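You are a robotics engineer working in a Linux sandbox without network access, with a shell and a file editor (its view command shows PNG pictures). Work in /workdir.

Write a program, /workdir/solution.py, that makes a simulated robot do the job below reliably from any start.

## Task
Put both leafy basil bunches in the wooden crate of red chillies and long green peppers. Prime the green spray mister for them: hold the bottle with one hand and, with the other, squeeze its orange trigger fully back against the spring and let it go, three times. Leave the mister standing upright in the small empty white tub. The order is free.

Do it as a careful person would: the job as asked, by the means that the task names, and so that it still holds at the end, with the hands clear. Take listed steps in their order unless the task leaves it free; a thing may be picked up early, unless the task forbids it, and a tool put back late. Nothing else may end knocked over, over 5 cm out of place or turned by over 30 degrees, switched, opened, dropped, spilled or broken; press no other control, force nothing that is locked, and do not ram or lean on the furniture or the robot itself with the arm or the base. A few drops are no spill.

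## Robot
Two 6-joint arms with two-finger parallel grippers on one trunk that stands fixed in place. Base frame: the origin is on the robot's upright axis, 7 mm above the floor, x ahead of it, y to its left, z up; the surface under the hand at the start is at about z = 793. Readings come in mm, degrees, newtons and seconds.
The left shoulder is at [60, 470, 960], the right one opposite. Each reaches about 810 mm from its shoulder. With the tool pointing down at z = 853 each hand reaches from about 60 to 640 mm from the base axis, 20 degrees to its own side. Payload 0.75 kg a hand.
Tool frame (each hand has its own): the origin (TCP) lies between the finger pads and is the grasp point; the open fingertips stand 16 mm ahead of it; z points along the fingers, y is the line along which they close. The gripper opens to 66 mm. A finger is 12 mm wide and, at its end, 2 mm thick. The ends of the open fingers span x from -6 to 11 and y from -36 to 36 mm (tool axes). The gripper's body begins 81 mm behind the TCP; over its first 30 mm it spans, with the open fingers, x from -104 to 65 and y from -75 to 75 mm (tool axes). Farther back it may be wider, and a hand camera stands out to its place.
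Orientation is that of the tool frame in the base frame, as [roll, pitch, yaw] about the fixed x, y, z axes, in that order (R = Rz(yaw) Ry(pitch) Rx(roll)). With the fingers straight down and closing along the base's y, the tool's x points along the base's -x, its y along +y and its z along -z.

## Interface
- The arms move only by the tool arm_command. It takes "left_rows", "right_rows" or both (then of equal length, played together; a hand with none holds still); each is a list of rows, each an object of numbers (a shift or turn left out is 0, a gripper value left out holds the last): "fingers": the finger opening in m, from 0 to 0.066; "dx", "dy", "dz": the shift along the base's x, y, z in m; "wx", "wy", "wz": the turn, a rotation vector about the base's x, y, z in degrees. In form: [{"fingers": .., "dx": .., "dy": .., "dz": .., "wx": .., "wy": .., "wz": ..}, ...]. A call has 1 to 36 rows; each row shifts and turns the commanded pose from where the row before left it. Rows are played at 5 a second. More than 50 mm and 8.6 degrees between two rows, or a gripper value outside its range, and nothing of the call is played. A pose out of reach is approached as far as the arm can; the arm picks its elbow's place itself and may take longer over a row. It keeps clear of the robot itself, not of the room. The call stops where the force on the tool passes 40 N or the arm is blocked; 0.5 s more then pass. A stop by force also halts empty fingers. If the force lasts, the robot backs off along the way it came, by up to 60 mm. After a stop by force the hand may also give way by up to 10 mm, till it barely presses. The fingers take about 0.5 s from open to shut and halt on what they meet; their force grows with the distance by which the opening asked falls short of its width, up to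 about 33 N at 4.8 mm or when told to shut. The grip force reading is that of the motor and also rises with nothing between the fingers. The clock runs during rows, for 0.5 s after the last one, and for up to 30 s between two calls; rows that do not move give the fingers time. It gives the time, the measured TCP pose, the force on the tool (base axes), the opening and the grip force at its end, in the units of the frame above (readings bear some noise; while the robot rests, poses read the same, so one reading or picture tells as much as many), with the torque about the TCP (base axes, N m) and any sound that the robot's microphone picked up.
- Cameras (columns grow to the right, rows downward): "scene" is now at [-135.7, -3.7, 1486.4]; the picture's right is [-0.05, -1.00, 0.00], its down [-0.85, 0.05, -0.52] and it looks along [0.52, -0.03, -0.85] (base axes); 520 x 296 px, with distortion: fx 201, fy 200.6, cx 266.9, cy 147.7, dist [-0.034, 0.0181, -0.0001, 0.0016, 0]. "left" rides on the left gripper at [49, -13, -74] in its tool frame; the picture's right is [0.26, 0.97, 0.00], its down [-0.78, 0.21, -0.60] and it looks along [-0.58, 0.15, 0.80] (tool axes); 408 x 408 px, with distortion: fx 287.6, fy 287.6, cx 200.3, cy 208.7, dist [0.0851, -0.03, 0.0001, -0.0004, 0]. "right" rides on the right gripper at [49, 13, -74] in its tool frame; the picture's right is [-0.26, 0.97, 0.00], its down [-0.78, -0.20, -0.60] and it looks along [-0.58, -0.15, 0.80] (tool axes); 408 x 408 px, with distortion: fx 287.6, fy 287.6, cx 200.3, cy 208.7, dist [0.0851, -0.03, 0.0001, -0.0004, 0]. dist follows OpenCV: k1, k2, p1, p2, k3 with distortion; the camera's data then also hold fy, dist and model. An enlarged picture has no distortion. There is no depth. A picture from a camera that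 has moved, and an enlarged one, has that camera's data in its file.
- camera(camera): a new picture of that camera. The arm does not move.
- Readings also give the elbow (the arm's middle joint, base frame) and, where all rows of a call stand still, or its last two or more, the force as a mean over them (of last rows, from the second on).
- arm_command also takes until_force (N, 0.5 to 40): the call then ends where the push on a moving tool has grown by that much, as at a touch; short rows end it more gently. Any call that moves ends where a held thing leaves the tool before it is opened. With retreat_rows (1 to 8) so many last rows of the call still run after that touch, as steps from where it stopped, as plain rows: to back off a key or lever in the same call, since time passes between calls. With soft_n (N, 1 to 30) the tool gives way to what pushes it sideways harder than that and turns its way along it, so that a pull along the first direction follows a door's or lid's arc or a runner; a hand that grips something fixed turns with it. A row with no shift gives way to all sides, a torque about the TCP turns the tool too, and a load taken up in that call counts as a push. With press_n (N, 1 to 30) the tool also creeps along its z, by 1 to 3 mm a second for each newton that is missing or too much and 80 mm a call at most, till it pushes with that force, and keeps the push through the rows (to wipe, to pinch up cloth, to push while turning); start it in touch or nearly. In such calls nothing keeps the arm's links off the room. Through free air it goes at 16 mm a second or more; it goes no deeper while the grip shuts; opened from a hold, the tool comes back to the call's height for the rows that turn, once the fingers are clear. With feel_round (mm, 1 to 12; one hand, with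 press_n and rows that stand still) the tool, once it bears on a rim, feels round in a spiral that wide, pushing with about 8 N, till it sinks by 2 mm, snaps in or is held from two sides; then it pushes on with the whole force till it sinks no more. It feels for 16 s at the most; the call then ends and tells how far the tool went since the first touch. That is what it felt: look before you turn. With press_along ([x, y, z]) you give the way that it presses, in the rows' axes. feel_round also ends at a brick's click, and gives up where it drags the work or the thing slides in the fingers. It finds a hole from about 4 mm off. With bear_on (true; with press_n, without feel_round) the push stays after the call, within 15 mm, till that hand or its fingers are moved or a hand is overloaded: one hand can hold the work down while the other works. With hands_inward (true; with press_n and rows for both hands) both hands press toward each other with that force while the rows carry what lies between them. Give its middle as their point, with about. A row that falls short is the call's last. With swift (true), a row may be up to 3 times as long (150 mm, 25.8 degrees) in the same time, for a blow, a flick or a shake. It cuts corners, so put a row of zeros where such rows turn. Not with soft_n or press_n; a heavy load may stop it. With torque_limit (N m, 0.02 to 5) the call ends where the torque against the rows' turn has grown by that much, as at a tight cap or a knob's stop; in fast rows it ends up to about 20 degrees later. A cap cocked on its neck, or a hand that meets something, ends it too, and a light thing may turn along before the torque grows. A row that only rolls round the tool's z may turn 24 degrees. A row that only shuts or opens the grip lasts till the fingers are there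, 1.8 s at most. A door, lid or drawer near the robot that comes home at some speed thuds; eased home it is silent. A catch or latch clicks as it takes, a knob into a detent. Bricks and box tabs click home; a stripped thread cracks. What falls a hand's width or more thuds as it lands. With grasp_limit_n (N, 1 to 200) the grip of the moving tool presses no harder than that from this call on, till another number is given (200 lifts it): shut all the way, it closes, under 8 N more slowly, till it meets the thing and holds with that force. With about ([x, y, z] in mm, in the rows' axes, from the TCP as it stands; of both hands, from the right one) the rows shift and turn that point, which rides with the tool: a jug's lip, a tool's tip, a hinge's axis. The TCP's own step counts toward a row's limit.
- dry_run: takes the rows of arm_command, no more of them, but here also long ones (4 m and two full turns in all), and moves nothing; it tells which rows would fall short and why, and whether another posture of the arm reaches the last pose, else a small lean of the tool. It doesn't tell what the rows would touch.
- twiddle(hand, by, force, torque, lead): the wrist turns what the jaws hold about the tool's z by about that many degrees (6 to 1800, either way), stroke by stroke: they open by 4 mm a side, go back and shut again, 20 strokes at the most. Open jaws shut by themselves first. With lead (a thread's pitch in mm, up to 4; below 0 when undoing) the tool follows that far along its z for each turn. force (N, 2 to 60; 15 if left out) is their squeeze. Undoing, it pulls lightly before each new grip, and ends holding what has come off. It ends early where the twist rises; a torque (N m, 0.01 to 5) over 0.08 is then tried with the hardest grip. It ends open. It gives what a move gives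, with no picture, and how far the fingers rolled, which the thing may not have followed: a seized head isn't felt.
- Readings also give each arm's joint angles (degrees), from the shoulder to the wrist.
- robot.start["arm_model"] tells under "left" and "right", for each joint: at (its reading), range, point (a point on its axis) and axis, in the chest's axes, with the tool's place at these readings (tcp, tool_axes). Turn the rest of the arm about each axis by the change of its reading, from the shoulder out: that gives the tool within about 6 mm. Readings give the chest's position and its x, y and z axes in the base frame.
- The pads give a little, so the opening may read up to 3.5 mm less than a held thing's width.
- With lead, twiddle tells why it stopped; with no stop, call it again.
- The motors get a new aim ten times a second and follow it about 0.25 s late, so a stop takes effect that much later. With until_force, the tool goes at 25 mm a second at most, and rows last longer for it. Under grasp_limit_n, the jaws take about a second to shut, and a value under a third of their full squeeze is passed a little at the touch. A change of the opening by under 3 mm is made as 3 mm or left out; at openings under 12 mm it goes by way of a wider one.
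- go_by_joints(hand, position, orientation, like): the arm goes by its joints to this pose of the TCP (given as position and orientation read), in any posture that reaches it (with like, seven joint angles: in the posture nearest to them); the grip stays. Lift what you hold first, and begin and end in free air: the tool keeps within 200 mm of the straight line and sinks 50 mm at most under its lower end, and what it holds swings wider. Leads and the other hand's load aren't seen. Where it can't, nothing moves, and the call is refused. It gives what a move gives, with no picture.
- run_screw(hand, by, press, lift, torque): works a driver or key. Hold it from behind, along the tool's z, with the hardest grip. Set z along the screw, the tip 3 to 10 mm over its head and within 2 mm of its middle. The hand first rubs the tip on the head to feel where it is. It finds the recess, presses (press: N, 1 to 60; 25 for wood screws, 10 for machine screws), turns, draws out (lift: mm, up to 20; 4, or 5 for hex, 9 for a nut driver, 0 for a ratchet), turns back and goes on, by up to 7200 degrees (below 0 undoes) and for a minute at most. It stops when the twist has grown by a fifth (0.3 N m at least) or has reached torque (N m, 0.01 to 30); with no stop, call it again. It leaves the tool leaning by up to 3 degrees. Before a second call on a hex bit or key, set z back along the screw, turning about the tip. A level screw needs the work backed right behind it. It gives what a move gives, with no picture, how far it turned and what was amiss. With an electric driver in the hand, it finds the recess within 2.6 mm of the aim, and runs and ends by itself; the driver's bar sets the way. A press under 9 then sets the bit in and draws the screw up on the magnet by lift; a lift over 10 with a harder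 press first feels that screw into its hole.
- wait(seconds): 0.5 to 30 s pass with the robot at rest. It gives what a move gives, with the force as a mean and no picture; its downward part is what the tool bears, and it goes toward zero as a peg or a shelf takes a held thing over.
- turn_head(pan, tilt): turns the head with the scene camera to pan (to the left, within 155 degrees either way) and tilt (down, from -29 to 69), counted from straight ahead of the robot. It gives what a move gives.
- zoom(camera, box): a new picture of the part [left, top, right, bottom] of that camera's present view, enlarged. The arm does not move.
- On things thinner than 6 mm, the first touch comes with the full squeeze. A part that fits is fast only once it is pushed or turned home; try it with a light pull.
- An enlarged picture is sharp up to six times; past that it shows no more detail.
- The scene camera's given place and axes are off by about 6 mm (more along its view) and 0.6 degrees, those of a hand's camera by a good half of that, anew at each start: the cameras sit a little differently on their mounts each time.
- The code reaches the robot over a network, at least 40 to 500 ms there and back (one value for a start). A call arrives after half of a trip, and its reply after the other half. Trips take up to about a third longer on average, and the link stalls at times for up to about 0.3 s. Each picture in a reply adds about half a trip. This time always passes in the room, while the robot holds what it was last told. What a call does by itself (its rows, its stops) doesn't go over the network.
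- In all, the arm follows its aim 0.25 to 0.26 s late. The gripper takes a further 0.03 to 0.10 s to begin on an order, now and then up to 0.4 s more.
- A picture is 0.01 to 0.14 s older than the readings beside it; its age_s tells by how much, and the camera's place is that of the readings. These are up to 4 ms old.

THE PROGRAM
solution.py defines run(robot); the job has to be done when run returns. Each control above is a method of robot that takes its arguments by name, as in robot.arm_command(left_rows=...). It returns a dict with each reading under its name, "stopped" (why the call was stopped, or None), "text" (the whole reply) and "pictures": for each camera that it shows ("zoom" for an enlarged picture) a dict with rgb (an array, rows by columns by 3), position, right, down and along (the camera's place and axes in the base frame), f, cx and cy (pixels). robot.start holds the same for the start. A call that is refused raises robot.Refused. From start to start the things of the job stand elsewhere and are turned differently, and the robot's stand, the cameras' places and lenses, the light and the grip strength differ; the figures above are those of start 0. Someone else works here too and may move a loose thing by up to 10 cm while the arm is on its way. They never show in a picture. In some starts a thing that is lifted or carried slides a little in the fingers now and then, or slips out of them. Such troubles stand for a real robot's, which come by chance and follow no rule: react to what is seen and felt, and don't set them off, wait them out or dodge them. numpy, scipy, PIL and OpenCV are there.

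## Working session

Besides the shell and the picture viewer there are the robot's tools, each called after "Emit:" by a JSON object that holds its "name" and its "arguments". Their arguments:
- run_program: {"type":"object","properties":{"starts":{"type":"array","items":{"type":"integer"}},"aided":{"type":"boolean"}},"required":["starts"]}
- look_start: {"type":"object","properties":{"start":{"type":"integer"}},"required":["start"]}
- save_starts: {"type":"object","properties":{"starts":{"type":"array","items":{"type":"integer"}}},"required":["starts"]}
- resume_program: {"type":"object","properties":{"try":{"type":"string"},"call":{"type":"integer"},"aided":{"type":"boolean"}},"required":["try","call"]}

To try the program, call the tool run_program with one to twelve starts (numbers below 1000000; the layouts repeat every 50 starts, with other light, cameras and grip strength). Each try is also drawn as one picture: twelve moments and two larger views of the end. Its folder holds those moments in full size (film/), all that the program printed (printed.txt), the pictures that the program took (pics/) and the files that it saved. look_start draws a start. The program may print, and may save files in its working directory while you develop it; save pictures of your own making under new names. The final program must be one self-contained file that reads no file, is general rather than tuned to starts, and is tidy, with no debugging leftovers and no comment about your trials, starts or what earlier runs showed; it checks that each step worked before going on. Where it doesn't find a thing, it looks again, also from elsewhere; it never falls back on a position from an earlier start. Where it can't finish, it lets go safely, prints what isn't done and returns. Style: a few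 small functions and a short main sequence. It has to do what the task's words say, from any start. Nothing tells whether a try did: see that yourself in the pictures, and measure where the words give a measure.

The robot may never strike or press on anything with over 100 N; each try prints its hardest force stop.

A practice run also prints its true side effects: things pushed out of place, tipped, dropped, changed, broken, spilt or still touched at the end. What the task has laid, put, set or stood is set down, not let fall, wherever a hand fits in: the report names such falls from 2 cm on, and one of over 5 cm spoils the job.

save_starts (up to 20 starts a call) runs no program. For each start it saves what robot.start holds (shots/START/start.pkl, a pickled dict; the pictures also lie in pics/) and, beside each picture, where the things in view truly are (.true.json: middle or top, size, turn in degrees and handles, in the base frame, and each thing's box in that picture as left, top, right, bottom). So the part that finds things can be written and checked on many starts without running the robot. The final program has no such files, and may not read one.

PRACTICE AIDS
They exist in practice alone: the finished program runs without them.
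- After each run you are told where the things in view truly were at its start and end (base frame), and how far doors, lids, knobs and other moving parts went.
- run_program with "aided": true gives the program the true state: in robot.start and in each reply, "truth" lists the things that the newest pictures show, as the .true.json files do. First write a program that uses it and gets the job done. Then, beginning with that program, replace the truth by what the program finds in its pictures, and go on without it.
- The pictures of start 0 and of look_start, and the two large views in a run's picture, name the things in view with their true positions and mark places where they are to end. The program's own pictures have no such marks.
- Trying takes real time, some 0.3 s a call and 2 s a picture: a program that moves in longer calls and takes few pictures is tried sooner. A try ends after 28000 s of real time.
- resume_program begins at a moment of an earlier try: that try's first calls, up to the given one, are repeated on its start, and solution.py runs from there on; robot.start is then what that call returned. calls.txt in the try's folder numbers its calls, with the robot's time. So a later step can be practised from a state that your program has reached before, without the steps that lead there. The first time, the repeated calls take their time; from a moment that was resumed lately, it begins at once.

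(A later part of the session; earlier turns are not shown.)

```bash
cd /workdir && wc core.py && ls runs
```

```text
  899  4806 41514 core.py
002_start1
004_start6
005_start38
006_start9
007_start10
008_start11
008_start25
008_start8
009_start1
009_start16
009_start17
009_start21
009_start24
009_start29
009_start3
009_start31
009_start33
009_start36
009_start7
009_start8
010_start11
011_start1
011_start23
011_start26
012_start26
```

```bash
cd /workdir && sed -n 1,520p core.py
```

```text
"""Puts the basil in the chilli crate, primes the mister and stands it in the white tub.

Lengths are in mm, angles in degrees. The head camera surveys the table before each step. Each hand then
finds its work with its own camera, by fitting the outline of a solid model to the picture.
"""
from collections import namedtuple
from copy import copy
from itertools import product

import cv2
import numpy as np
from scipy.spatial import ConvexHull
from scipy.spatial.transform import Rotation

UP = np.array([0.0, 0.0, 1.0])
ROUGH_LEVEL = 800
TRAVEL_HEIGHT = 1140
OPEN = 66
BUNCHES, STROKES = 2, 3
GREEN, ORANGE, WHITE, PALE, RED, WOOD, DARK = range(7)


class Trouble(Exception):
    """A step did not go as planned."""


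class Stop(Trouble):
    """An arm stopped short; near full stretch, friction alone can do that."""


class Slip(Trouble):
    """A hand lost what it held."""


def require(condition, complaint):
    if not condition:
        raise Trouble(complaint)


# ---------------------------------------------------------------- geometry

class Pose(namedtuple("Pose", "at axes")):
    def place(self, points):
        return np.asarray(points) @ self.axes.T + self.at

    def __matmul__(self, other):
        return Pose(self.place(other.at), self.axes @ other.axes)

    def inverse(self):
        return Pose(-self.at @ self.axes, self.axes.T)

    def shifted(self, x=0, y=0, z=0):
        """Moved along its own axes."""
        return Pose(self.place((x, y, z)), self.axes)

    def moved(self, step):
        return Pose(self.at + step, self.axes)

    def raised(self, height):
        return self.moved(height * UP)

    def at_height(self, z):
        return self.raised(z - self.at[2])

    def distance(self, other):
        return np.linalg.norm(self.at - other.at)

    @property
    def yaw(self):
        return np.degrees(np.arctan2(self.axes[1, 0], self.axes[0, 0]))

    @property
    def tilt(self):
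        return np.degrees(np.arccos(np.clip(self.axes[2, 2], -1, 1)))


def turn(axes, *degrees):
    return Rotation.from_euler(axes, np.squeeze(degrees), degrees=True).as_matrix()


def wrap(angle, period=360):
    return (angle + period / 2) % period - period / 2


def standing(x, y, z, yaw):
    return Pose(np.array([x, y, z], float), turn("z", yaw))


def pointing(heading, lean, roll=0):
    """Tool axes that lean from straight down toward a heading; at roll 180 the camera is on top."""
    return turn("ZYZ", heading, 180 - lean, roll)


# ---------------------------------------------------------------- solid models, made of convex parts

Part = namedtuple("Part", "colour corners faces")
Model = namedtuple("Model", "name least_score parts")


def part(colour, *rings):
    hull = ConvexHull(np.vstack(rings))
    return Part(colour, hull.points[hull.vertices], np.unique(hull.equations.round(3), axis=0))


def oval(z, a, b, power=2.0):
    angles = (np.arange(24) + 0.5) * np.pi / 12
    circle = np.c_[np.cos(angles), np.sin(angles)]
    return np.c_[np.sign(circle) * abs(circle) ** (2 / power) * (a, b), np.full(24, z)]


def rounded(z, a, b, radius):
    ring = oval(z, radius, radius)
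    return ring + np.sign(ring) * (a - radius, b - radius, 0)


def slab(*profile):
    return [(x, side * y, z) for x, y, z in profile for side in (-1, 1)]


MISTER = Model("mister", 0.3, [
    part(GREEN, oval(0, 38, 24, 2.4), oval(6, 40, 26, 2.4), oval(78, 40, 26, 2.4), oval(100, 34, 23, 2.3),
         oval(138, 14, 14)),
    part(GREEN, oval(133, 13.3, 13.3), oval(162, 13.3, 13.3)),
    part(ORANGE, oval(162, 16.3, 16.3), oval(180, 16.3, 16.3)),
    part(ORANGE, oval(178, 10, 10), oval(193, 10, 10)),
    part(WHITE, slab((-19, 12, 190.5), (-33.5, 11.5, 208), (-23.5, 12.5, 218), (-23.5, 10.5, 221),
                     (42.5, 10.5, 224), (44.5, 12, 220), (42.5, 12, 202))),
    part(WHITE, slab((-38, 12, 181.5), (-33, 12, 181.5), (-18, 12, 191.5), (-33.5, 11.5, 208))),
    part(ORANGE, slab((44, 8, 206), (59, 8, 206), (59, 8, 220), (44, 8, 220))),
    part(ORANGE, slab((35, 7, 198), (41, 7, 198), (46.5, 7, 174), (44, 7, 155), (40, 7, 155)))])
TUB = Model("tub", 0.22, [part(WHITE, rounded(51, 69, 54, 13), rounded(55, 69, 54, 13)),
                          part(PALE, rounded(0, 55, 38, 12), rounded(45, 62, 45, 13))])
CRATE = Model("crate", 0.18, [part(WOOD, list(product((-113, 113), (-177, 177), (0, 80))))])
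CRATE_LOAD = part(GREEN, list(product((-113, 113), (-140, 177), (40, 120))))
BUNCH = Model("basil", 0, [part(GREEN, oval(0, 42, 20), oval(45, 42, 20), oval(62, 20, 8))])
TOMATO = Model("tomato", 0.3, [part(RED, oval(0, 20, 20), oval(20, 40, 40), oval(45, 43, 43), oval(66, 28, 28))])
FINGERS = Model("fingers", 0, [part(DARK, list(product((-3.75, 7), (34 * side, 38.5 * side), [16])),
                                    list(product((-26, 20.5), (40 * side, 62.5 * side), [-45])))
                               for side in (-1, 1)])

# Balls (x, y, z, radius) that fill the open hand and the mister.
HAND_BALLS = np.array([(x, side * y, z, radius) for side in (-1, 1) for x, y, z, radius in [
    (0, 36, 11, 5), (0, 43, -15, 10), (-3, 49, -45, 17), (0, 56, -92, 22), (0, 0, -110, 40), (50, 10, -90, 24),
    (-80, 12, -105, 27), (0, 0, -155, 45), (0, 0, -200, 40)]])
MISTER_BALLS = np.array([(x, y, 5, 8) for x, y, _ in oval(0, 34, 20)]
                        + [(0, 0, 50, 38), (0, 0, 110, 30), (-15, 0, 200, 24), (38, 0, 200, 24)])


def clearance(centres, radii, things):
    """The least gap between these balls and any of the (model, pose) pairs."""
    gaps = [(pose.inverse().place(centres) @ piece.faces[:, :3].T + piece.faces[:, 3]).max(1) - radii
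            for model, pose in things for piece in model.parts]
    return np.min(gaps)


# ---------------------------------------------------------------- seeing

def ramp(value, low, high):
    return np.clip((value - low) / (high - low), 0, 1)


def colours(rgb):
    """How much each pixel looks like each of the named colours, from 0 to 1."""
    rgb = cv2.GaussianBlur(rgb.astype(np.float32), (0, 0), 0.7)
    hue = cv2.cvtColor(rgb, cv2.COLOR_RGB2HSV)[..., 0]
    red, green, blue = rgb.transpose(2, 0, 1)
    most, least = rgb.max(2), rgb.min(2)
    vivid = (most - least) / (most + 12)
    light = least / max(np.percentile(least, 99.5), 120)
    return np.stack([ramp((green - np.maximum(red, blue)) / (most + 12), 0.03, 0.25),
                     ramp(abs(wrap(hue - 33)), 22, 14) * ramp(vivid, 0.2, 0.6) * ramp(red, 30, 70),
                     ramp(light, 0.25, 1.0) * ramp(vivid, 0.4, 0.2),
                     ramp(light, 0.15, 0.75),
                     ramp(abs(wrap(hue + 5)), 22, 14) * ramp(vivid, 0.3, 0.5),
                     ramp(abs(wrap(hue - 32)), 25, 17) * ramp(vivid, 0.1, 0.28),
                     ramp(np.log(most + 8), np.log(150), np.log(25))]).astype(np.float32)


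class View:
    """An undistorted picture with its camera."""

    def __init__(self, picture):
        self.eye = np.array(picture["position"], float)
        self.axes = np.array([picture[name] for name in ("right", "down", "along")], float)
        self.lens = np.array([[picture["f"], 0, picture["cx"]],
                              [0, picture.get("fy", picture["f"]), picture["cy"]], [0, 0, 1]])
        self.rgb = np.ascontiguousarray(picture["rgb"])
        self.size = self.rgb.shape[1::-1]
        if "dist" in picture:
            maps = cv2.initUndistortRectifyMap(self.lens, np.array(picture["dist"], float), None, self.lens,
                                               self.size, cv2.CV_32FC1)
            self.rgb = cv2.remap(self.rgb, *maps, cv2.INTER_LINEAR, borderMode=cv2.BORDER_REPLICATE)
        self.colours = colours(self.rgb)
        self.blurred = {}
        self.usable = np.pad(np.ones_like(self.rgb[3:-3, 3:-3, 0]), 3)

    def without(self, parts, pose, margin):
        """The same view, blind where these parts are."""
        view = copy(self)
        view.usable = self.usable.copy()
        for piece in parts:
            corners = pose.place(piece.corners)
            ring = cv2.convexHull(self.pixels(corners).round().astype(np.int32))
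            cv2.fillConvexPoly(view.usable, ring, 0)
            cv2.polylines(view.usable, [ring], True, 0, int(2 * margin * self.scale(corners.mean(0))) + 1)
        return view

    def pixels(self, points):
        seen = (np.asarray(points) - self.eye) @ (self.lens @ self.axes).T
        return seen[..., :2] / np.maximum(seen[..., 2:], 5)

    def shows(self, pixels):
        columns, rows = np.moveaxis(np.clip(pixels, 0, np.subtract(self.size, 1)).astype(int), -1, 0)
        return self.usable[rows, columns] > 0

    def scale(self, point):
        return self.lens[0, 0] / max((point - self.eye) @ self.axes[2], 30)

    def sample(self, colour, pixels, blur):
        blur = 2 ** (round(2 * np.log2(max(blur, 0.7))) / 2)
        if (colour, blur) not in self.blurred:
            self.blurred[colour, blur] = cv2.GaussianBlur(self.colours[colour], (0, 0), blur)
        return cv2.remap(self.blurred[colour, blur], pixels.astype(np.float32), None, cv2.INTER_LINEAR,
                         borderMode=cv2.BORDER_REPLICATE)


def crossing(piece, eye, points):
    """Where the sight lines to the points enter and leave a part, as fractions of their length."""
    slope = (points - eye) @ piece.faces[:, :3].T + 1e-9
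    meets = -(piece.faces[:, :3] @ eye + piece.faces[:, 3]) / slope
    return np.where(slope < 0, meets, 0).max(1), np.where(slope > 0, meets, np.inf).min(1)


def outline(model, pose, view, spacing=4):
    """For each part: its colour, the visible points of its outline and the way out in the picture there."""
    eye = pose.inverse().place(view.eye)
    edges = []
    for piece in model.parts:
        corners = pose.place(piece.corners)
        flat = view.pixels(corners)
        ring = cv2.convexHull(flat.astype(np.float32), returnPoints=False).ravel()
        ring = np.append(ring, ring[0])
        sides = np.diff(flat[ring], axis=0)
        way = np.append(0, np.cumsum(np.hypot(*sides.T)))
        marks = np.arange(0, way[-1], max(spacing * view.scale(corners.mean(0)), way[-1] / 400))
        points = np.transpose([np.interp(marks, way, values) for values in piece.corners[ring].T])
        sides = sides[np.searchsorted(way, marks, "right") - 1]
        outward = sides[:, ::-1] * (1, -1) / np.hypot(*sides.T)[:, None]
        shown = np.ones(len(points), bool)
        for other in model.parts:
            if other is not piece:
                enter, leave = crossing(other, eye, points)
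                shown &= (enter > leave) | ((enter > 0.995) & (other.colour != piece.colour))
        if shown.any():
            edges.append((piece.colour, points[shown], outward[shown]))
    return edges


def contrast(edges, view, places, axes, blur):
    """The mean colour step across the outline, for many poses at once."""
    total, count = 0, 0
    for colour, points, outward in edges:
        world = points @ np.swapaxes(axes, -1, -2) + places[:, None]
        flat = view.pixels(world)
        wide = max(blur * view.scale(world[0].mean(0)), 0.8)
        inner, outer = (view.sample(colour, flat + side * wide * outward, wide) for side in (-1.5, 1.5))
        shown = view.shows(flat)
        total += ((inner - outer) * shown).sum(1)
        count += shown.mean(0).sum()
    return total / max(count, 0.4 * sum(len(points) for _, points, _ in edges))


def fit(model, view, guess, shift, swing, blurs=(6, 4, 3, 2, 1.4, 1, 0.7)):
    """The best pose and its score, about as far from the guess as shift and swing allow on each axis."""
    random = np.random.default_rng(0)
    middle = np.mean([piece.corners.mean(0) for piece in model.parts], axis=0)
    spread = np.append(shift, np.radians(swing))

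    def posed(steps):
        axes = Rotation.from_rotvec((steps * spread)[..., 3:]).as_matrix() @ guess.axes
        return Pose(guess.at + (steps * spread)[..., :3] + (guess.axes - axes) @ middle, axes)

    best, scatter = np.zeros(6), np.eye(6)
    for blur in blurs:
        edges = outline(model, posed(best), view)
        for _ in range(4):
            steps = random.multivariate_normal(best, scatter, 300)
            merit = contrast(edges, view, *posed(steps), blur) - 0.003 * (steps ** 2).sum(1)
            elite = steps[np.argsort(-merit)[:30]]
            scatter = 0.25 * scatter + 0.75 * (elite - best).T @ (elite - best) / 30
            best = elite.mean(0)
    return posed(best), float(contrast(edges, view, *posed(best[None]), 1.4)[0])


def best_fit(model, view, guesses, shift, swing):
    pose, score = max((fit(model, view, guess, shift, swing) for guess in guesses), key=lambda found: found[1])
    return pose if score > model.least_score else None


def search(model, view, stances, farthest):
    """Scans the table as far ahead as told for the model in any of these stances."""
    near = np.array(list(product(range(-36, 40, 8), range(-36, 40, 8), [0])))
    seeds = []
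    for x, y, stance in product(np.arange(farthest - 40, 180, -80), range(-520, 441, 80), stances):
        pose = stance.moved((x, y, 0))
        merit = contrast(outline(model, pose, view, 8), view, pose.at + near, pose.axes[None], 4)
        seeds.append((merit.max(), pose.moved(near[merit.argmax()])))
    seeds.sort(key=lambda seed: -seed[0])
    return best_fit(model, view, [pose for _, pose in seeds[:6]], (10, 10, 1), (0.5, 0.5, 12))


def green_map(view, frame, xs, ys):
    """A 3 mm grid of points in the frame's plane, and which of them look green."""
    x, y = np.meshgrid(np.arange(*xs, 3), np.arange(*ys, 3))
    points = frame.place(np.dstack([x, y, 0 * x]))
    pixels = view.pixels(points)
    green = (view.sample(GREEN, pixels, 0.7) > 0.3) & view.shows(pixels)
    return points, cv2.morphologyEx(green.astype(np.uint8), cv2.MORPH_CLOSE, np.ones((3, 3))) > 0


def bunch_pose(patch):
    """The middle of a patch of points, heading toward its thin end."""
    spread = (patch - patch.mean(0))[:, :2]
    along = np.linalg.eigh(spread.T @ spread)[1][:, 1]
    x, y = along if np.mean((spread @ along) ** 3) > 0 else -along
    return standing(*patch.mean(0), np.degrees(np.arctan2(y, x)))


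def bunches(points, green):
    """Splits a green map into patches the size of a bunch."""
    found, unclaimed = [], green
    while len(found) < 6 and (density := cv2.GaussianBlur(unclaimed.astype(float), (0, 0), 5)).max() > 0.6:
        peak = points.reshape(-1, 3)[density.argmax()]
        found.append(bunch_pose(points[unclaimed & (np.linalg.norm(points - peak, axis=-1) < 42)]))
        for _ in range(6):
            reach = [np.linalg.norm(pose.inverse().place(points) / (85, 42, 1), axis=-1) for pose in found]
            patches = [points[green & (own < 1) & (own <= np.min(reach, axis=0))] for own in reach]
            found = [bunch_pose(patch) for patch in patches if len(patch)]
        unclaimed = unclaimed & (np.min(reach, axis=0) > 1) & (np.linalg.norm(points - peak, axis=-1) > 15)
    return found


class Head:
    def __init__(self, robot):
        self.robot, self.pan, self.whole = robot, None, None

    def look(self, points, pan=0):
        """An enlarged picture of the region that holds the points."""
        if pan != self.pan:
            self.robot.turn_head(pan=pan, tilt=50)
            self.pan, self.whole = pan, View(self.robot.camera(camera="scene")["pictures"]["scene"])
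        pixels = np.clip(self.whole.pixels(points), 0, self.whole.size)
        box = [int(value) for value in (*pixels.min(0), *pixels.max(0))]
        return View(self.robot.zoom(camera="scene", box=box)["pictures"]["zoom"])

    def look_at(self, pose):
        return self.look(pose.at + list(product((-90, 90), (-120, 120), (0, 300))))


# ---------------------------------------------------------------- moving

class Arm:
    DRAG = np.array([0.12, 1.05, 0.35, 0.15, 0.2, 0.15])  # how far friction makes each joint trail its command
    LEAST_BEND = 30
    SLOWEST = 4

    def __init__(self, robot, side):
        self.robot, self.side = robot, side
        model = robot.start["arm_model"][side]
        joints = np.array([*model["point"][1::2], model["tcp"]])
        self.shoulder = joints[0] + robot.start["chest position"]
        self.offset, self.skew = np.zeros(3), np.zeros(6)
        self.links = np.linalg.norm(np.diff(joints, axis=0), axis=1)
        self.rest = Pose(np.array([280, 1.1 * self.shoulder[1], TRAVEL_HEIGHT + 20]), pointing(0, 0))
        self.darkness = []
        self.read(robot.start)
        self.reset()

    @property
    def pose(self):
        return self.frames(self.joints + self.skew)[2]

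    def read(self, reply):
        axes = turn("xyz", *reply[self.side + "_orientation"])
        self.joints = self.angles(Pose(self.offset + reply[self.side + "_position"], axes))
        self.width = reply[self.side + "_grip_width"]

    def reset(self):
        self.command, self.heading = self.joints, np.zeros(6)

    def misreading(self, true):
        """The errors of the wrist's joints and of the shoulder's place that put the hand at its true pose."""
        wrist = self.frames(self.joints)[1]
        turned = Pose(wrist.at, true.axes).shifted(z=self.links[2])
        return np.append(wrap(self.angles(turned) - self.joints), true.at - turned.at)

    def send(self, rows, **options):
        reply = self.robot.arm_command(**{self.side + "_rows": rows}, **options)
        self.read(reply)
        if reply["stopped"]:
            self.reset()
            raise (Slip if "left the tool" in reply["stopped"] else Stop)(reply["stopped"])
        return reply

    def angles(self, pose):
        """The joint angles for a pose, with the elbow up."""
        upper, fore, hand = self.links
        x, y, z = wrist = pose.place((0, 0, -hand)) - self.shoulder - self.offset
        bend = np.arccos(np.clip((wrist @ wrist - upper ** 2 - fore ** 2) / (2 * upper * fore), -1, 1))
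        lift = np.arctan2(np.hypot(x, y), z) - np.arctan2(fore * np.sin(bend), upper + fore * np.cos(bend))
        swing, lift, bend = np.degrees([np.arctan2(y, x), lift, bend])
        twist = Rotation.from_matrix(turn("ZY", swing, lift + bend).T @ pose.axes)
        return np.append((swing, lift, bend), twist.as_euler("ZYZ", degrees=True))

    def frames(self, angles):
        """The poses of the elbow, the wrist and the tool at these joint angles."""
        upper, fore, hand = self.links
        elbow = Pose(self.shoulder + self.offset, turn("ZY", *angles[:2])).shifted(z=upper)
        wrist = Pose(elbow.at, elbow.axes @ turn("y", angles[2])).shifted(z=fore)
        return elbow, wrist, Pose(wrist.at, wrist.axes @ turn("ZYZ", *angles[3:])).shifted(z=hand)

    def reaches(self, pose):
        _, _, bend, roll, pitch, spin = self.angles(pose)
        return self.LEAST_BEND <= bend < 145 and 15 < pitch < 121 and max(abs(roll), abs(spin)) < 160

    def strain(self, pose):
        """Grows as the arm straightens, where friction reads as a large force."""
        return max(50 - self.angles(pose)[2], 0)

    def leaned(self, pose):
        """The pose, with the wrist leaned toward the shoulder as far as it takes to reach it."""
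        swing = self.angles(pose)[0]
        for lean in range(0, 80, 2):
            leaning = Pose(pose.at, turn("ZYZ", swing, -lean, -swing) @ pose.axes)
            angles = self.angles(leaning)
            if angles[2] >= self.LEAST_BEND and angles[4] < 121:
                break
        return leaning

    def clearance(self, pose, things):
        elbow, wrist, _ = self.frames(self.angles(pose))
        centres = np.vstack([pose.place(HAND_BALLS[:, :3]), np.linspace(elbow.at, wrist.at, 8)])
        return clearance(centres, np.append(HAND_BALLS[:, 3], [35] * 8), things)

    def path(self, waypoints, pace):
        """Poses along straight lines, with the hand turning the way that its joints allow."""
        for start, end in zip(waypoints, waypoints[1:]):
            first, last = self.angles(start), self.angles(end)
            count = int(max(start.distance(end), 4 * abs(last - first).max()) / pace) + 1
            for share in np.arange(1, count + 1) / count:
                yield Pose(start.at + share * (end.at - start.at), self.frames(first + share * (last - first))[2].axes)

    def rows_to(self, command):
        start, end = self.frames(self.command)[2], self.frames(command)[2]
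        shift = (end.at - start.at) / 1000
        spin = Rotation.from_matrix(end.axes @ start.axes.T).as_rotvec(degrees=True)
        count = int(max(np.linalg.norm(shift) / 0.045, np.linalg.norm(spin) / 8)) + 1
        self.command = command
        return [dict(zip(("dx", "dy", "dz", "wx", "wy", "wz"), (np.append(shift, spin) / count).tolist()))] * count

    def follow(self, *waypoints, pace=25, start=None):
        """Moves through the waypoints, with each joint's command leading by as much as friction holds it back."""
        start = start or self.pose
        angles = self.angles(start)
        rows = []
        for pose in self.path([start, *waypoints], pace):
            step = wrap(self.angles(pose) - angles)
            heading = np.clip(self.heading + step / 0.05, -1, 1)
            taut = self.command + (heading - self.heading) * self.DRAG
            if abs(taut - self.command).max() > 1:
                rows += self.rows_to(taut)
            rows += self.rows_to(taut + step)
            angles, self.heading = angles + step, heading
        for first in range(0, len(rows), 36):
            self.send(rows[first:first + 36])

    def go(self, goal, pace=20, within=2):
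        """Moves to the goal and corrects what is left; after one stop it tries again slowly."""
        for _ in range(4):
            try:
                self.follow(goal, pace=pace)
            except Stop:
                if pace == self.SLOWEST:
                    raise
                pace = self.SLOWEST
            if self.pose.distance(goal) < within:
                return
        require(self.pose.distance(goal) < within + 8, f"the {self.side} arm did not get to its place")

    def creep(self, goal, within=1.5):
        """Moves near things: in short stretches, each of which is checked."""
        for pose in list(self.path([self.pose, goal], 20))[:-1]:
            self.go(pose, pace=8, within=7)
        self.go(goal, pace=8, within=within)

    def travel(self, goal):
        """Goes up, across above everything on the table, and down."""
        ends = [self.leaned(end.at_height(max(TRAVEL_HEIGHT, end.at[2]))) for end in (self.pose, goal)]
        self.follow(*ends, pace=30)
        self.go(goal, within=10)

    def set_down(self, height):
        """Lowers the load from about this height, until the hand no longer follows its command."""
        self.go(self.pose.raised(min(14 - height, -4)), pace=8, within=5)
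        aim = self.pose
        for _ in range(20):
            self.follow(aim.raised(-3), start=aim)
            aim = aim.raised(-3)
            if self.pose.at[2] - aim.at[2] > 6:
                return

    def shut(self, force):
        return self.send([{"fingers": 0}, {}, {}], grasp_limit_n=force)

    def open(self):
        self.send([{"fingers": OPEN / 1000}] * 4)

    def look(self):
        """A picture from the open hand, with the camera's place corrected by where it sees the fingers."""
        picture = self.robot.camera(camera=self.side)["pictures"][self.side]
```

```bash
cd /workdir && sed -n 520,900p core.py
```

```text
        picture = self.robot.camera(camera=self.side)["pictures"][self.side]
        view, blend = View(picture), View(picture)
        self.darkness.append(view.colours[DARK])
        blend.colours[DARK] = np.percentile(self.darkness, 30, axis=0)
        as_read = self.frames(self.joints)[2].moved(-self.offset)
        fingers, _ = fit(FINGERS, blend, as_read, (4, 4, 4), (0.3, 0.3, 0.3), (3, 2, 1.4, 1, 0.7, 0.5))
        correction = self.pose @ Pose(fingers.at, as_read.axes).inverse()
        view.eye, view.axes = correction.place(view.eye), view.axes @ correction.axes.T
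        return view.without(FINGERS.parts, self.pose, 1)

    def withdraw(self):
        """Opens the hand, backs it out and takes it out of the head camera's way."""
        if self.width < OPEN - 2:
            self.open()
        if self.pose.at[2] < TRAVEL_HEIGHT - 90:
            self.creep(self.leaned(self.pose.shifted(z=-60)), within=7)
        if self.pose.distance(self.rest) > 50:
            self.travel(self.rest)


# ---------------------------------------------------------------- what is on the table

class Table:
    """The robot's parts, where the things were last seen, and how far the job has got."""

    def __init__(self, robot):
        self.head, self.left, self.right = Head(robot), Arm(robot, "left"), Arm(robot, "right")
        self.level, self.calibrated = ROUGH_LEVEL, False
        self.crate = self.tub = self.mister = self.tomato = None
        self.loose, self.covers = [], []
        self.packed = self.strokes = 0

    def views(self):
        """The whole table first, then other looks for whatever that did not show."""
        for ys, pan in ((-520, 560), 0), ((-650, 50), -20), ((-100, 600), 20):
            yield self.head.look(list(product((260, 640), ys, (self.level, self.level + 60))), pan)
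        for arm in (self.right, self.left):
            arm.travel(lookout(arm, np.array([400, arm.shoulder[1] / 4, self.level]), 0))
            view = arm.look()
            arm.withdraw()
            yield view

    def find(self, model, view, last, yaws):
        """The model where it was last seen, or else anywhere in the crate's row."""
        again = last and best_fit(model, view, [last.at_height(self.level)], (6, 6, 1), (0.5, 0.5, 3))
        if again and again.distance(last) < 5 and abs(wrap(again.yaw - last.yaw)) < 3:
            return again
        farthest = self.crate.at[0] + 160 if self.crate else 600
        return search(model, view, [standing(0, 0, self.level, yaw) for yaw in yaws], farthest)

    def survey(self):
        last = copy(self)
        self.crate = self.tub = self.mister = self.tomato = cover = None
        self.loose = []
        for view in self.views():
            self.crate = self.crate or self.find(CRATE, view, last.crate, range(-15, 16, 5))
            self.mister = self.mister or self.find(MISTER, view, last.mister, range(0, 360, 30))
            if not (self.crate and self.mister):
                continue
            rest = self.beside_crate_and_mister(view, 4)
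            self.tub = self.tub or self.find(TUB, rest, last.tub, range(0, 180, 20))
            self.tomato = self.tomato or self.find(TOMATO, rest, last.tomato, [0])
            self.loose = max(self.loose, self.basil(view), key=len)
            if cover is None:
                cover = self.count_packed()
            if self.tub and len(self.loose) + self.packed >= BUNCHES:
                return
        require(self.crate and self.tub and self.mister, "the crate, the tub or the mister is not to be seen")

    def beside_crate_and_mister(self, view, margin):
        return view.without([CRATE_LOAD], self.crate, margin).without(MISTER.parts, self.mister, margin)

    def basil(self, view):
        """The bunches outside the crate: green that belongs to neither the peppers nor the bottle."""
        green = green_map(self.beside_crate_and_mister(view, 8), self.crate.raised(33), (-220, 130), (-800, 400))
        return [bunch.raised(-33) for bunch in bunches(*green)]

    def count_packed(self):
        """Counts a bunch in when it has newly covered the chillies, whose back and front half are noted."""
        view = self.head.look_at(self.crate.shifted(y=-80))
        cover = [9 * green_map(view, self.crate.raised(80), xs, (-150, -50))[1].sum() for xs in ((0, 150), (-130, 0))]
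        if self.covers:
            self.packed += int(np.clip((sum(cover) - sum(self.covers[-1])) / 1000, -1, 1))
        self.covers.append(np.array(cover))
        return cover

    def things(self, but=None):
        known = [(CRATE, self.crate), (TUB, self.tub), (MISTER, self.mister), (TOMATO, self.tomato)]
        return [(model, pose) for model, pose in known + [(BUNCH, pose) for pose in self.loose]
                if pose and pose is not but]

    def mister_in_tub(self):
        return bool(self.mister and self.tub) and self.mister.distance(self.tub) < 25


def lookout(arm, target, aside):
    """A high pose on the arm's side of the target, from which the hand's camera faces it."""
    x, y, _ = target - arm.shoulder
    toward = standing(*arm.shoulder[:2], TRAVEL_HEIGHT - 30, np.degrees(np.arctan2(y, x)))
    at = toward.place((np.clip(np.hypot(x, y) - 170, 200, 500), aside, 0))
    x, y, z = target - at
    return arm.leaned(Pose(at, pointing(np.degrees(np.arctan2(y, x)), np.degrees(np.arctan2(np.hypot(x, y), -z)) - 30)))


def calibrate(table):
    """Finds how the arms' readings are off, and the table's height, from the hands' views of mister and tub."""
    tub = table.mister.inverse() @ table.tub
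    both = Model("both", 0.25, MISTER.parts + [part(piece.colour, tub.place(piece.corners)) for piece in TUB.parts])
    errors = {table.left: [], table.right: []}
    for arm in errors:
        for aside in (-130, 0, 130):
            arm.travel(lookout(arm, table.mister.place(tub.at / 3 + 100 * UP), aside))
            seen = sight(both, arm.look(), table.mister, 16, (3, 3, 3))
            errors[arm].append(arm.misreading(table.mister @ seen.inverse() @ arm.pose))
        arm.withdraw()
    heights = []
    for arm, found in errors.items():
        arm.skew, arm.offset = np.split(np.mean(found, axis=0), [6])
        heights.append(arm.pose.at[2] - arm.frames(arm.joints)[2].at[2] + arm.offset[2])
    ray = table.mister.at - table.head.whole.eye
    for arm in errors:
        arm.offset -= ray / ray[2] * np.mean(heights)
    table.level, table.calibrated = table.mister.at[2] - np.mean(heights), True


def sight(model, view, guess, shift, swing):
    """Where a view shows the model that is expected near the guess."""
    guesses = [guess] + [guess.moved(step) for step in shift * np.vstack([np.eye(3), -np.eye(3)])]
    pose = best_fit(model, view, guesses, shift * np.ones(3), swing)
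    require(pose, f"the {model.name} is not where it was")
    return pose


# ---------------------------------------------------------------- basil

def basil_grips(table, bunch):
    """Ways to take a bunch from above, each with a cost: leaning, lying askew and handing over count."""
    leans = [(0, 0), *product((8, 15), range(0, 360, 45))]
    for arm in (table.left, table.right):
        handover = 0 if crate_places(table, arm) else 30
        for flip, askew, (lean, heading) in product((0, 180), (0, 15, -15, 30, -30), leans):
            grip = Pose(bunch.raised(27).at, pointing(heading, lean, heading - bunch.yaw - flip - askew))
            yield lean + abs(askew) + handover, arm, bunch, grip


def plan_basil(table):
    """The handiest (arm, bunch, grip) that leaves room around the hand, or None."""
    best, least = None, np.inf
    options = [option for bunch in table.loose for option in basil_grips(table, bunch)]
    for cost, arm, bunch, grip in sorted(options, key=lambda option: option[0]):
        if cost < least and arm.reaches(grip):
            room = min(arm.clearance(pose, table.things(but=bunch)) for pose in [grip, *basil_lookouts(arm, grip)])
            cost += 3 * max(15 - room, 0) + arm.strain(grip)
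            if room > 2 and cost < least:
                best, least = (arm, bunch, grip), cost
    return best


def basil_lookouts(arm, grip):
    return [arm.leaned(grip.shifted(x=ahead, z=-back)) for ahead, back in ((40, 135), (25, 80))]


def crate_places(table, arm):
    """The poses within reach that lay a bunch on the freer half of the chillies."""
    back, front = table.covers[-1] - table.covers[0]
    spot = table.crate.place((-48 if back > front + 500 else 45, -78, 80))
    places = [arm.leaned(Pose(spot, pointing(table.crate.yaw + side, 0))) for side in (-90, 90)]
    return [place for place in places if arm.reaches(place) and place.tilt > 160]


def handover_place(table, bunch):
    """A free place on the front of the table, as near the middle between the arms as can be."""
    def cost(spot):
        return abs(spot.at[1]) + 10 * max(100 - clearance([spot.raised(40).at], 0, table.things(but=bunch)), 0)

    spot = min((table.crate.shifted(-65, y) for y in range(-260, -600, -15)), key=cost)
    return [Pose(spot.raised(28).at, pointing(heading, 0)) for heading in (0, 180)]


def take_bunch(table, arm, bunch, grip):
    """Grips the bunch after two closer looks; gives the way that its stems point, in the hand's axes."""
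    hold = bunch.inverse() @ grip
    for stage, move, tolerance in (0, arm.travel, 40), (1, arm.go, 20):
        move(basil_lookouts(arm, bunch @ hold)[stage])
        seen = min(table.basil(arm.look()), key=bunch.distance, default=None)
        require(seen and seen.distance(bunch) < tolerance, "the basil is not where it was")
        bunch = standing(*seen.at, bunch.yaw + wrap(seen.yaw - bunch.yaw, 180))
    arm.go((bunch @ hold).shifted(z=-60))
    arm.creep(bunch @ hold, within=4)
    arm.shut(8)
    require(arm.width > 15, "the hand missed the basil")
    return seen.axes[:, 0] @ arm.pose.axes


def move_basil(table):
    """Takes the handiest bunch to the crate, or to where the other hand can take it on."""
    plan = plan_basil(table)
    if plan is None:
        return clear_mister(table)
    arm, bunch, grip = plan
    stems = take_bunch(table, arm, bunch, grip)
    if places := crate_places(table, arm):
        place, height = max(places, key=lambda pose: pose.axes @ stems @ table.crate.axes[:, 1]), 122
    else:
        place, height = min(map(arm.leaned, handover_place(table, bunch)), key=lambda pose: abs(arm.angles(pose)[5])), 100
    arm.go(arm.leaned(arm.pose.at_height(table.level + height)), pace=12, within=6)
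    arm.go(arm.leaned(place.at_height(table.level + height)), pace=18, within=8)
    arm.follow(place, pace=8)
    require(arm.width > 5, "the basil slipped out")


# ---------------------------------------------------------------- mister

HEAD_GRIPS = [(lean + (180 - roll) / 15, Pose(199 * UP, pointing(side, lean, roll)).shifted(z=-8))
              for lean, roll, side in product((0, 15, 30, 45, 60, 70), (180, 0), (0, 180))]
BOTTLE_GRIP = Pose(np.array([-6.0, 0, 112]), pointing(0, 72, 180))


def trigger_grip(askew):
    """The hand from the side, between the collar's back and the trigger; askew, they pass more freely."""
    front = 47 * np.cos(np.radians(askew)) + 7 * np.sin(np.radians(askew))
    return Pose(standing(0, 0, 167, -askew).place(((front - 16) / 2, 0, 0)),
                pointing(-90 - askew, 70, 180)).shifted(z=-5)


def approach(arm, mister, grip, stand_offs):
    """Brings the open hand to a grip on the mister, looking again from each (back, up) on the way."""
    def stand_off(back, height):
        return arm.leaned((mister @ grip).shifted(x=height, z=-back))

    arm.travel(stand_off(*stand_offs[0]))
    mister = sight(MISTER, arm.look(), mister, 8, (1, 1, 4))
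    for back, height in stand_offs[1:]:
        arm.go(stand_off(back, height), pace=12, within=3)
        mister = sight(MISTER, arm.look(), mister, 4, (1, 1, 2))
    arm.creep(mister @ grip)
    return mister


def routes(table, goal):
    """Clear ways for the upright mister to the goal, each with a cost: height and turning count."""
    start = table.mister
    spin = wrap(goal.yaw - start.yaw)
    for turning in (spin, spin - np.copysign(360, spin)):
        for height, via in product((22, 85, 110), ((start.at + goal.at) / 2, (goal.at[0], *start.at[1:]))):
            line = np.vstack([np.linspace(start.at, via, 8, endpoint=False), np.linspace(via, goal.at, 9)])
            route = [standing(*at, start.yaw + yaw).raised(height) for at, yaw in zip(line, np.linspace(0, turning, 17))]
            room = [clearance(pose.place(MISTER_BALLS[:, :3]), MISTER_BALLS[:, 3], table.things(but=start))
                    for pose in route]
            if min(room) > np.clip(room[0] - 3, 3, 18):
                yield height + abs(turning) / 10, route
                break


def plan_carry(table, goals):
    """The cheapest (grip, route) that the right arm can follow to one of the (cost, pose) goals."""
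    arm, best, least = table.right, None, np.inf
    options = [(goal_cost + route_cost + grip_cost, grip, route) for goal_cost, goal in goals
               for route_cost, route in routes(table, goal) for grip_cost, grip in HEAD_GRIPS]
    for cost, grip, route in sorted(options, key=lambda option: option[0]):
        ends = [route[0].at_height(table.level), route[-1].at_height(table.level)]
        if cost < least and all(arm.reaches(pose @ grip) for pose in ends + route[::-1]):
            cost += max(arm.strain(pose @ grip) for pose in (route[0], route[-1]))
            if cost < least:
                best, least = (grip, route), cost
    require(best, "the mister cannot be carried there")
    return best


def see_held(table, grip):
    """Where the head camera sees the mister that hangs in the right hand, and its view."""
    expected = table.right.pose @ grip.inverse()
    view = table.head.look_at(expected.at_height(table.level))
    return sight(MISTER, view, expected, np.array([2, 6, 10]), (4, 4, 4)), view


def land_mister(table, grip, goal, tub=None):
    """Holds the mister upright over the goal, or over the tub as it now stands, and sets it down."""
    arm = table.right
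    for _ in range(3):
        held, view = see_held(table, grip)
        if tub:
            tub = sight(TUB, view.without(MISTER.parts, held, 3), tub, np.array([6, 6, 1]), (0.5, 0.5, 4))
            goal = Pose(tub.at, goal.axes)
        over = goal.at_height(held.at[2])
        if held.distance(over) < (4 if tub else 12) and held.tilt < 3:
            break
        arm.go(over @ held.inverse() @ arm.pose, pace=6)
    arm.set_down(held.at[2] - table.level)


def carry_mister(table, goals, tub=None):
    """Takes the mister by its head to one of the goals; if that fails on the way, it is put back."""
    arm = table.right
    grip, route = plan_carry(table, goals)
    approach(arm, table.mister, grip, [(105, 40), (55, 10)])
    arm.shut(200)
    require(18 < arm.width < 36, "the hand missed the mister's head")
    try:
        arm.go(arm.pose.raised(route[0].at[2] - table.level), pace=8, within=4)
        arm.follow(*(pose @ grip for pose in route[1:]), pace=16)
        land_mister(table, grip, route[-1], tub)
    except Trouble:
        if arm.width > 15:
            reached = np.argmin([arm.pose.distance(pose @ grip) for pose in route])
            arm.follow(*(pose @ grip for pose in route[reached::-1]), pace=8)
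            arm.set_down(route[0].at[2] - table.level)
        raise


def clear_mister(table):
    """Moves the mister along the table, away from the basil that it crowds."""
    require(min(map(table.mister.distance, table.loose)) < 200, "no hand gets at the basil")
    x, y, _ = table.crate.inverse().place(table.mister.at)
    spots = [table.crate.place((ahead, y - aside, 0)) for ahead in (x, -70) for aside in (130, 160)]
    carry_mister(table, [(0, Pose(spot, table.mister.axes)) for spot in spots])


def priming_places(table):
    """(Cost, pose) beside the crate, where both hands get at the mister with its nozzle to the left."""
    places = [standing(*table.crate.place((-75, y, 0)), 90) for y in range(-290, -600, -20)]
    return [(abs(place.at[1] + 90) / 3, place) for place in places
            if -200 < place.at[1] < -55 and clearance([place.raised(50).at], 0, table.things(but=table.mister)) > 45]


def bring_mister(table):
    carry_mister(table, priming_places(table))


def prime(table):
    """Holds the bottle with the right hand while the left one works the trigger."""
    left, right = table.left, table.right
    approach(right, table.mister, BOTTLE_GRIP, [(160, 85), (70, 0)])
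    right.shut(20)
    require(32 < right.width < 58, "the hand missed the bottle")
    mister = approach(left, table.mister, trigger_grip(40), [(135, 45), (75, 0), (40, 0)])
    left.creep(mister @ trigger_grip(15))
    for _ in range(STROKES - table.strokes):
        clicked = "click" in left.shut(200)["text"]
        left.open()
        require(clicked, "the trigger did not go fully back")
        table.strokes += 1
    left.creep(mister @ trigger_grip(40))


def stand_in_tub(table):
    goals = [(1.2 * abs(askew), standing(*table.tub.at, table.tub.yaw + flip + askew))
             for flip in (0, 180) for askew in (0, 12, -12, 24, -24)]
    carry_mister(table, goals, table.tub)


# ---------------------------------------------------------------- the job

def next_step(table):
    if not table.calibrated:
        return calibrate
    if table.loose:
        return move_basil
    if table.strokes < STROKES:
        ready = any(table.mister.distance(place) < 25 and abs(wrap(table.mister.yaw - place.yaw)) < 12
                    for _, place in priming_places(table))
        return prime if ready else bring_mister
    return None if table.mister_in_tub() else stand_in_tub


def run(robot):
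    table = Table(robot)
    troubles = 0
    while troubles < 4:
        try:
            table.left.withdraw()
            table.right.withdraw()
            table.survey()
            step = next_step(table)
            if step is None:
                return
            step(table)
        except Trouble as trouble:
            print(trouble)
            troubles += 1
```

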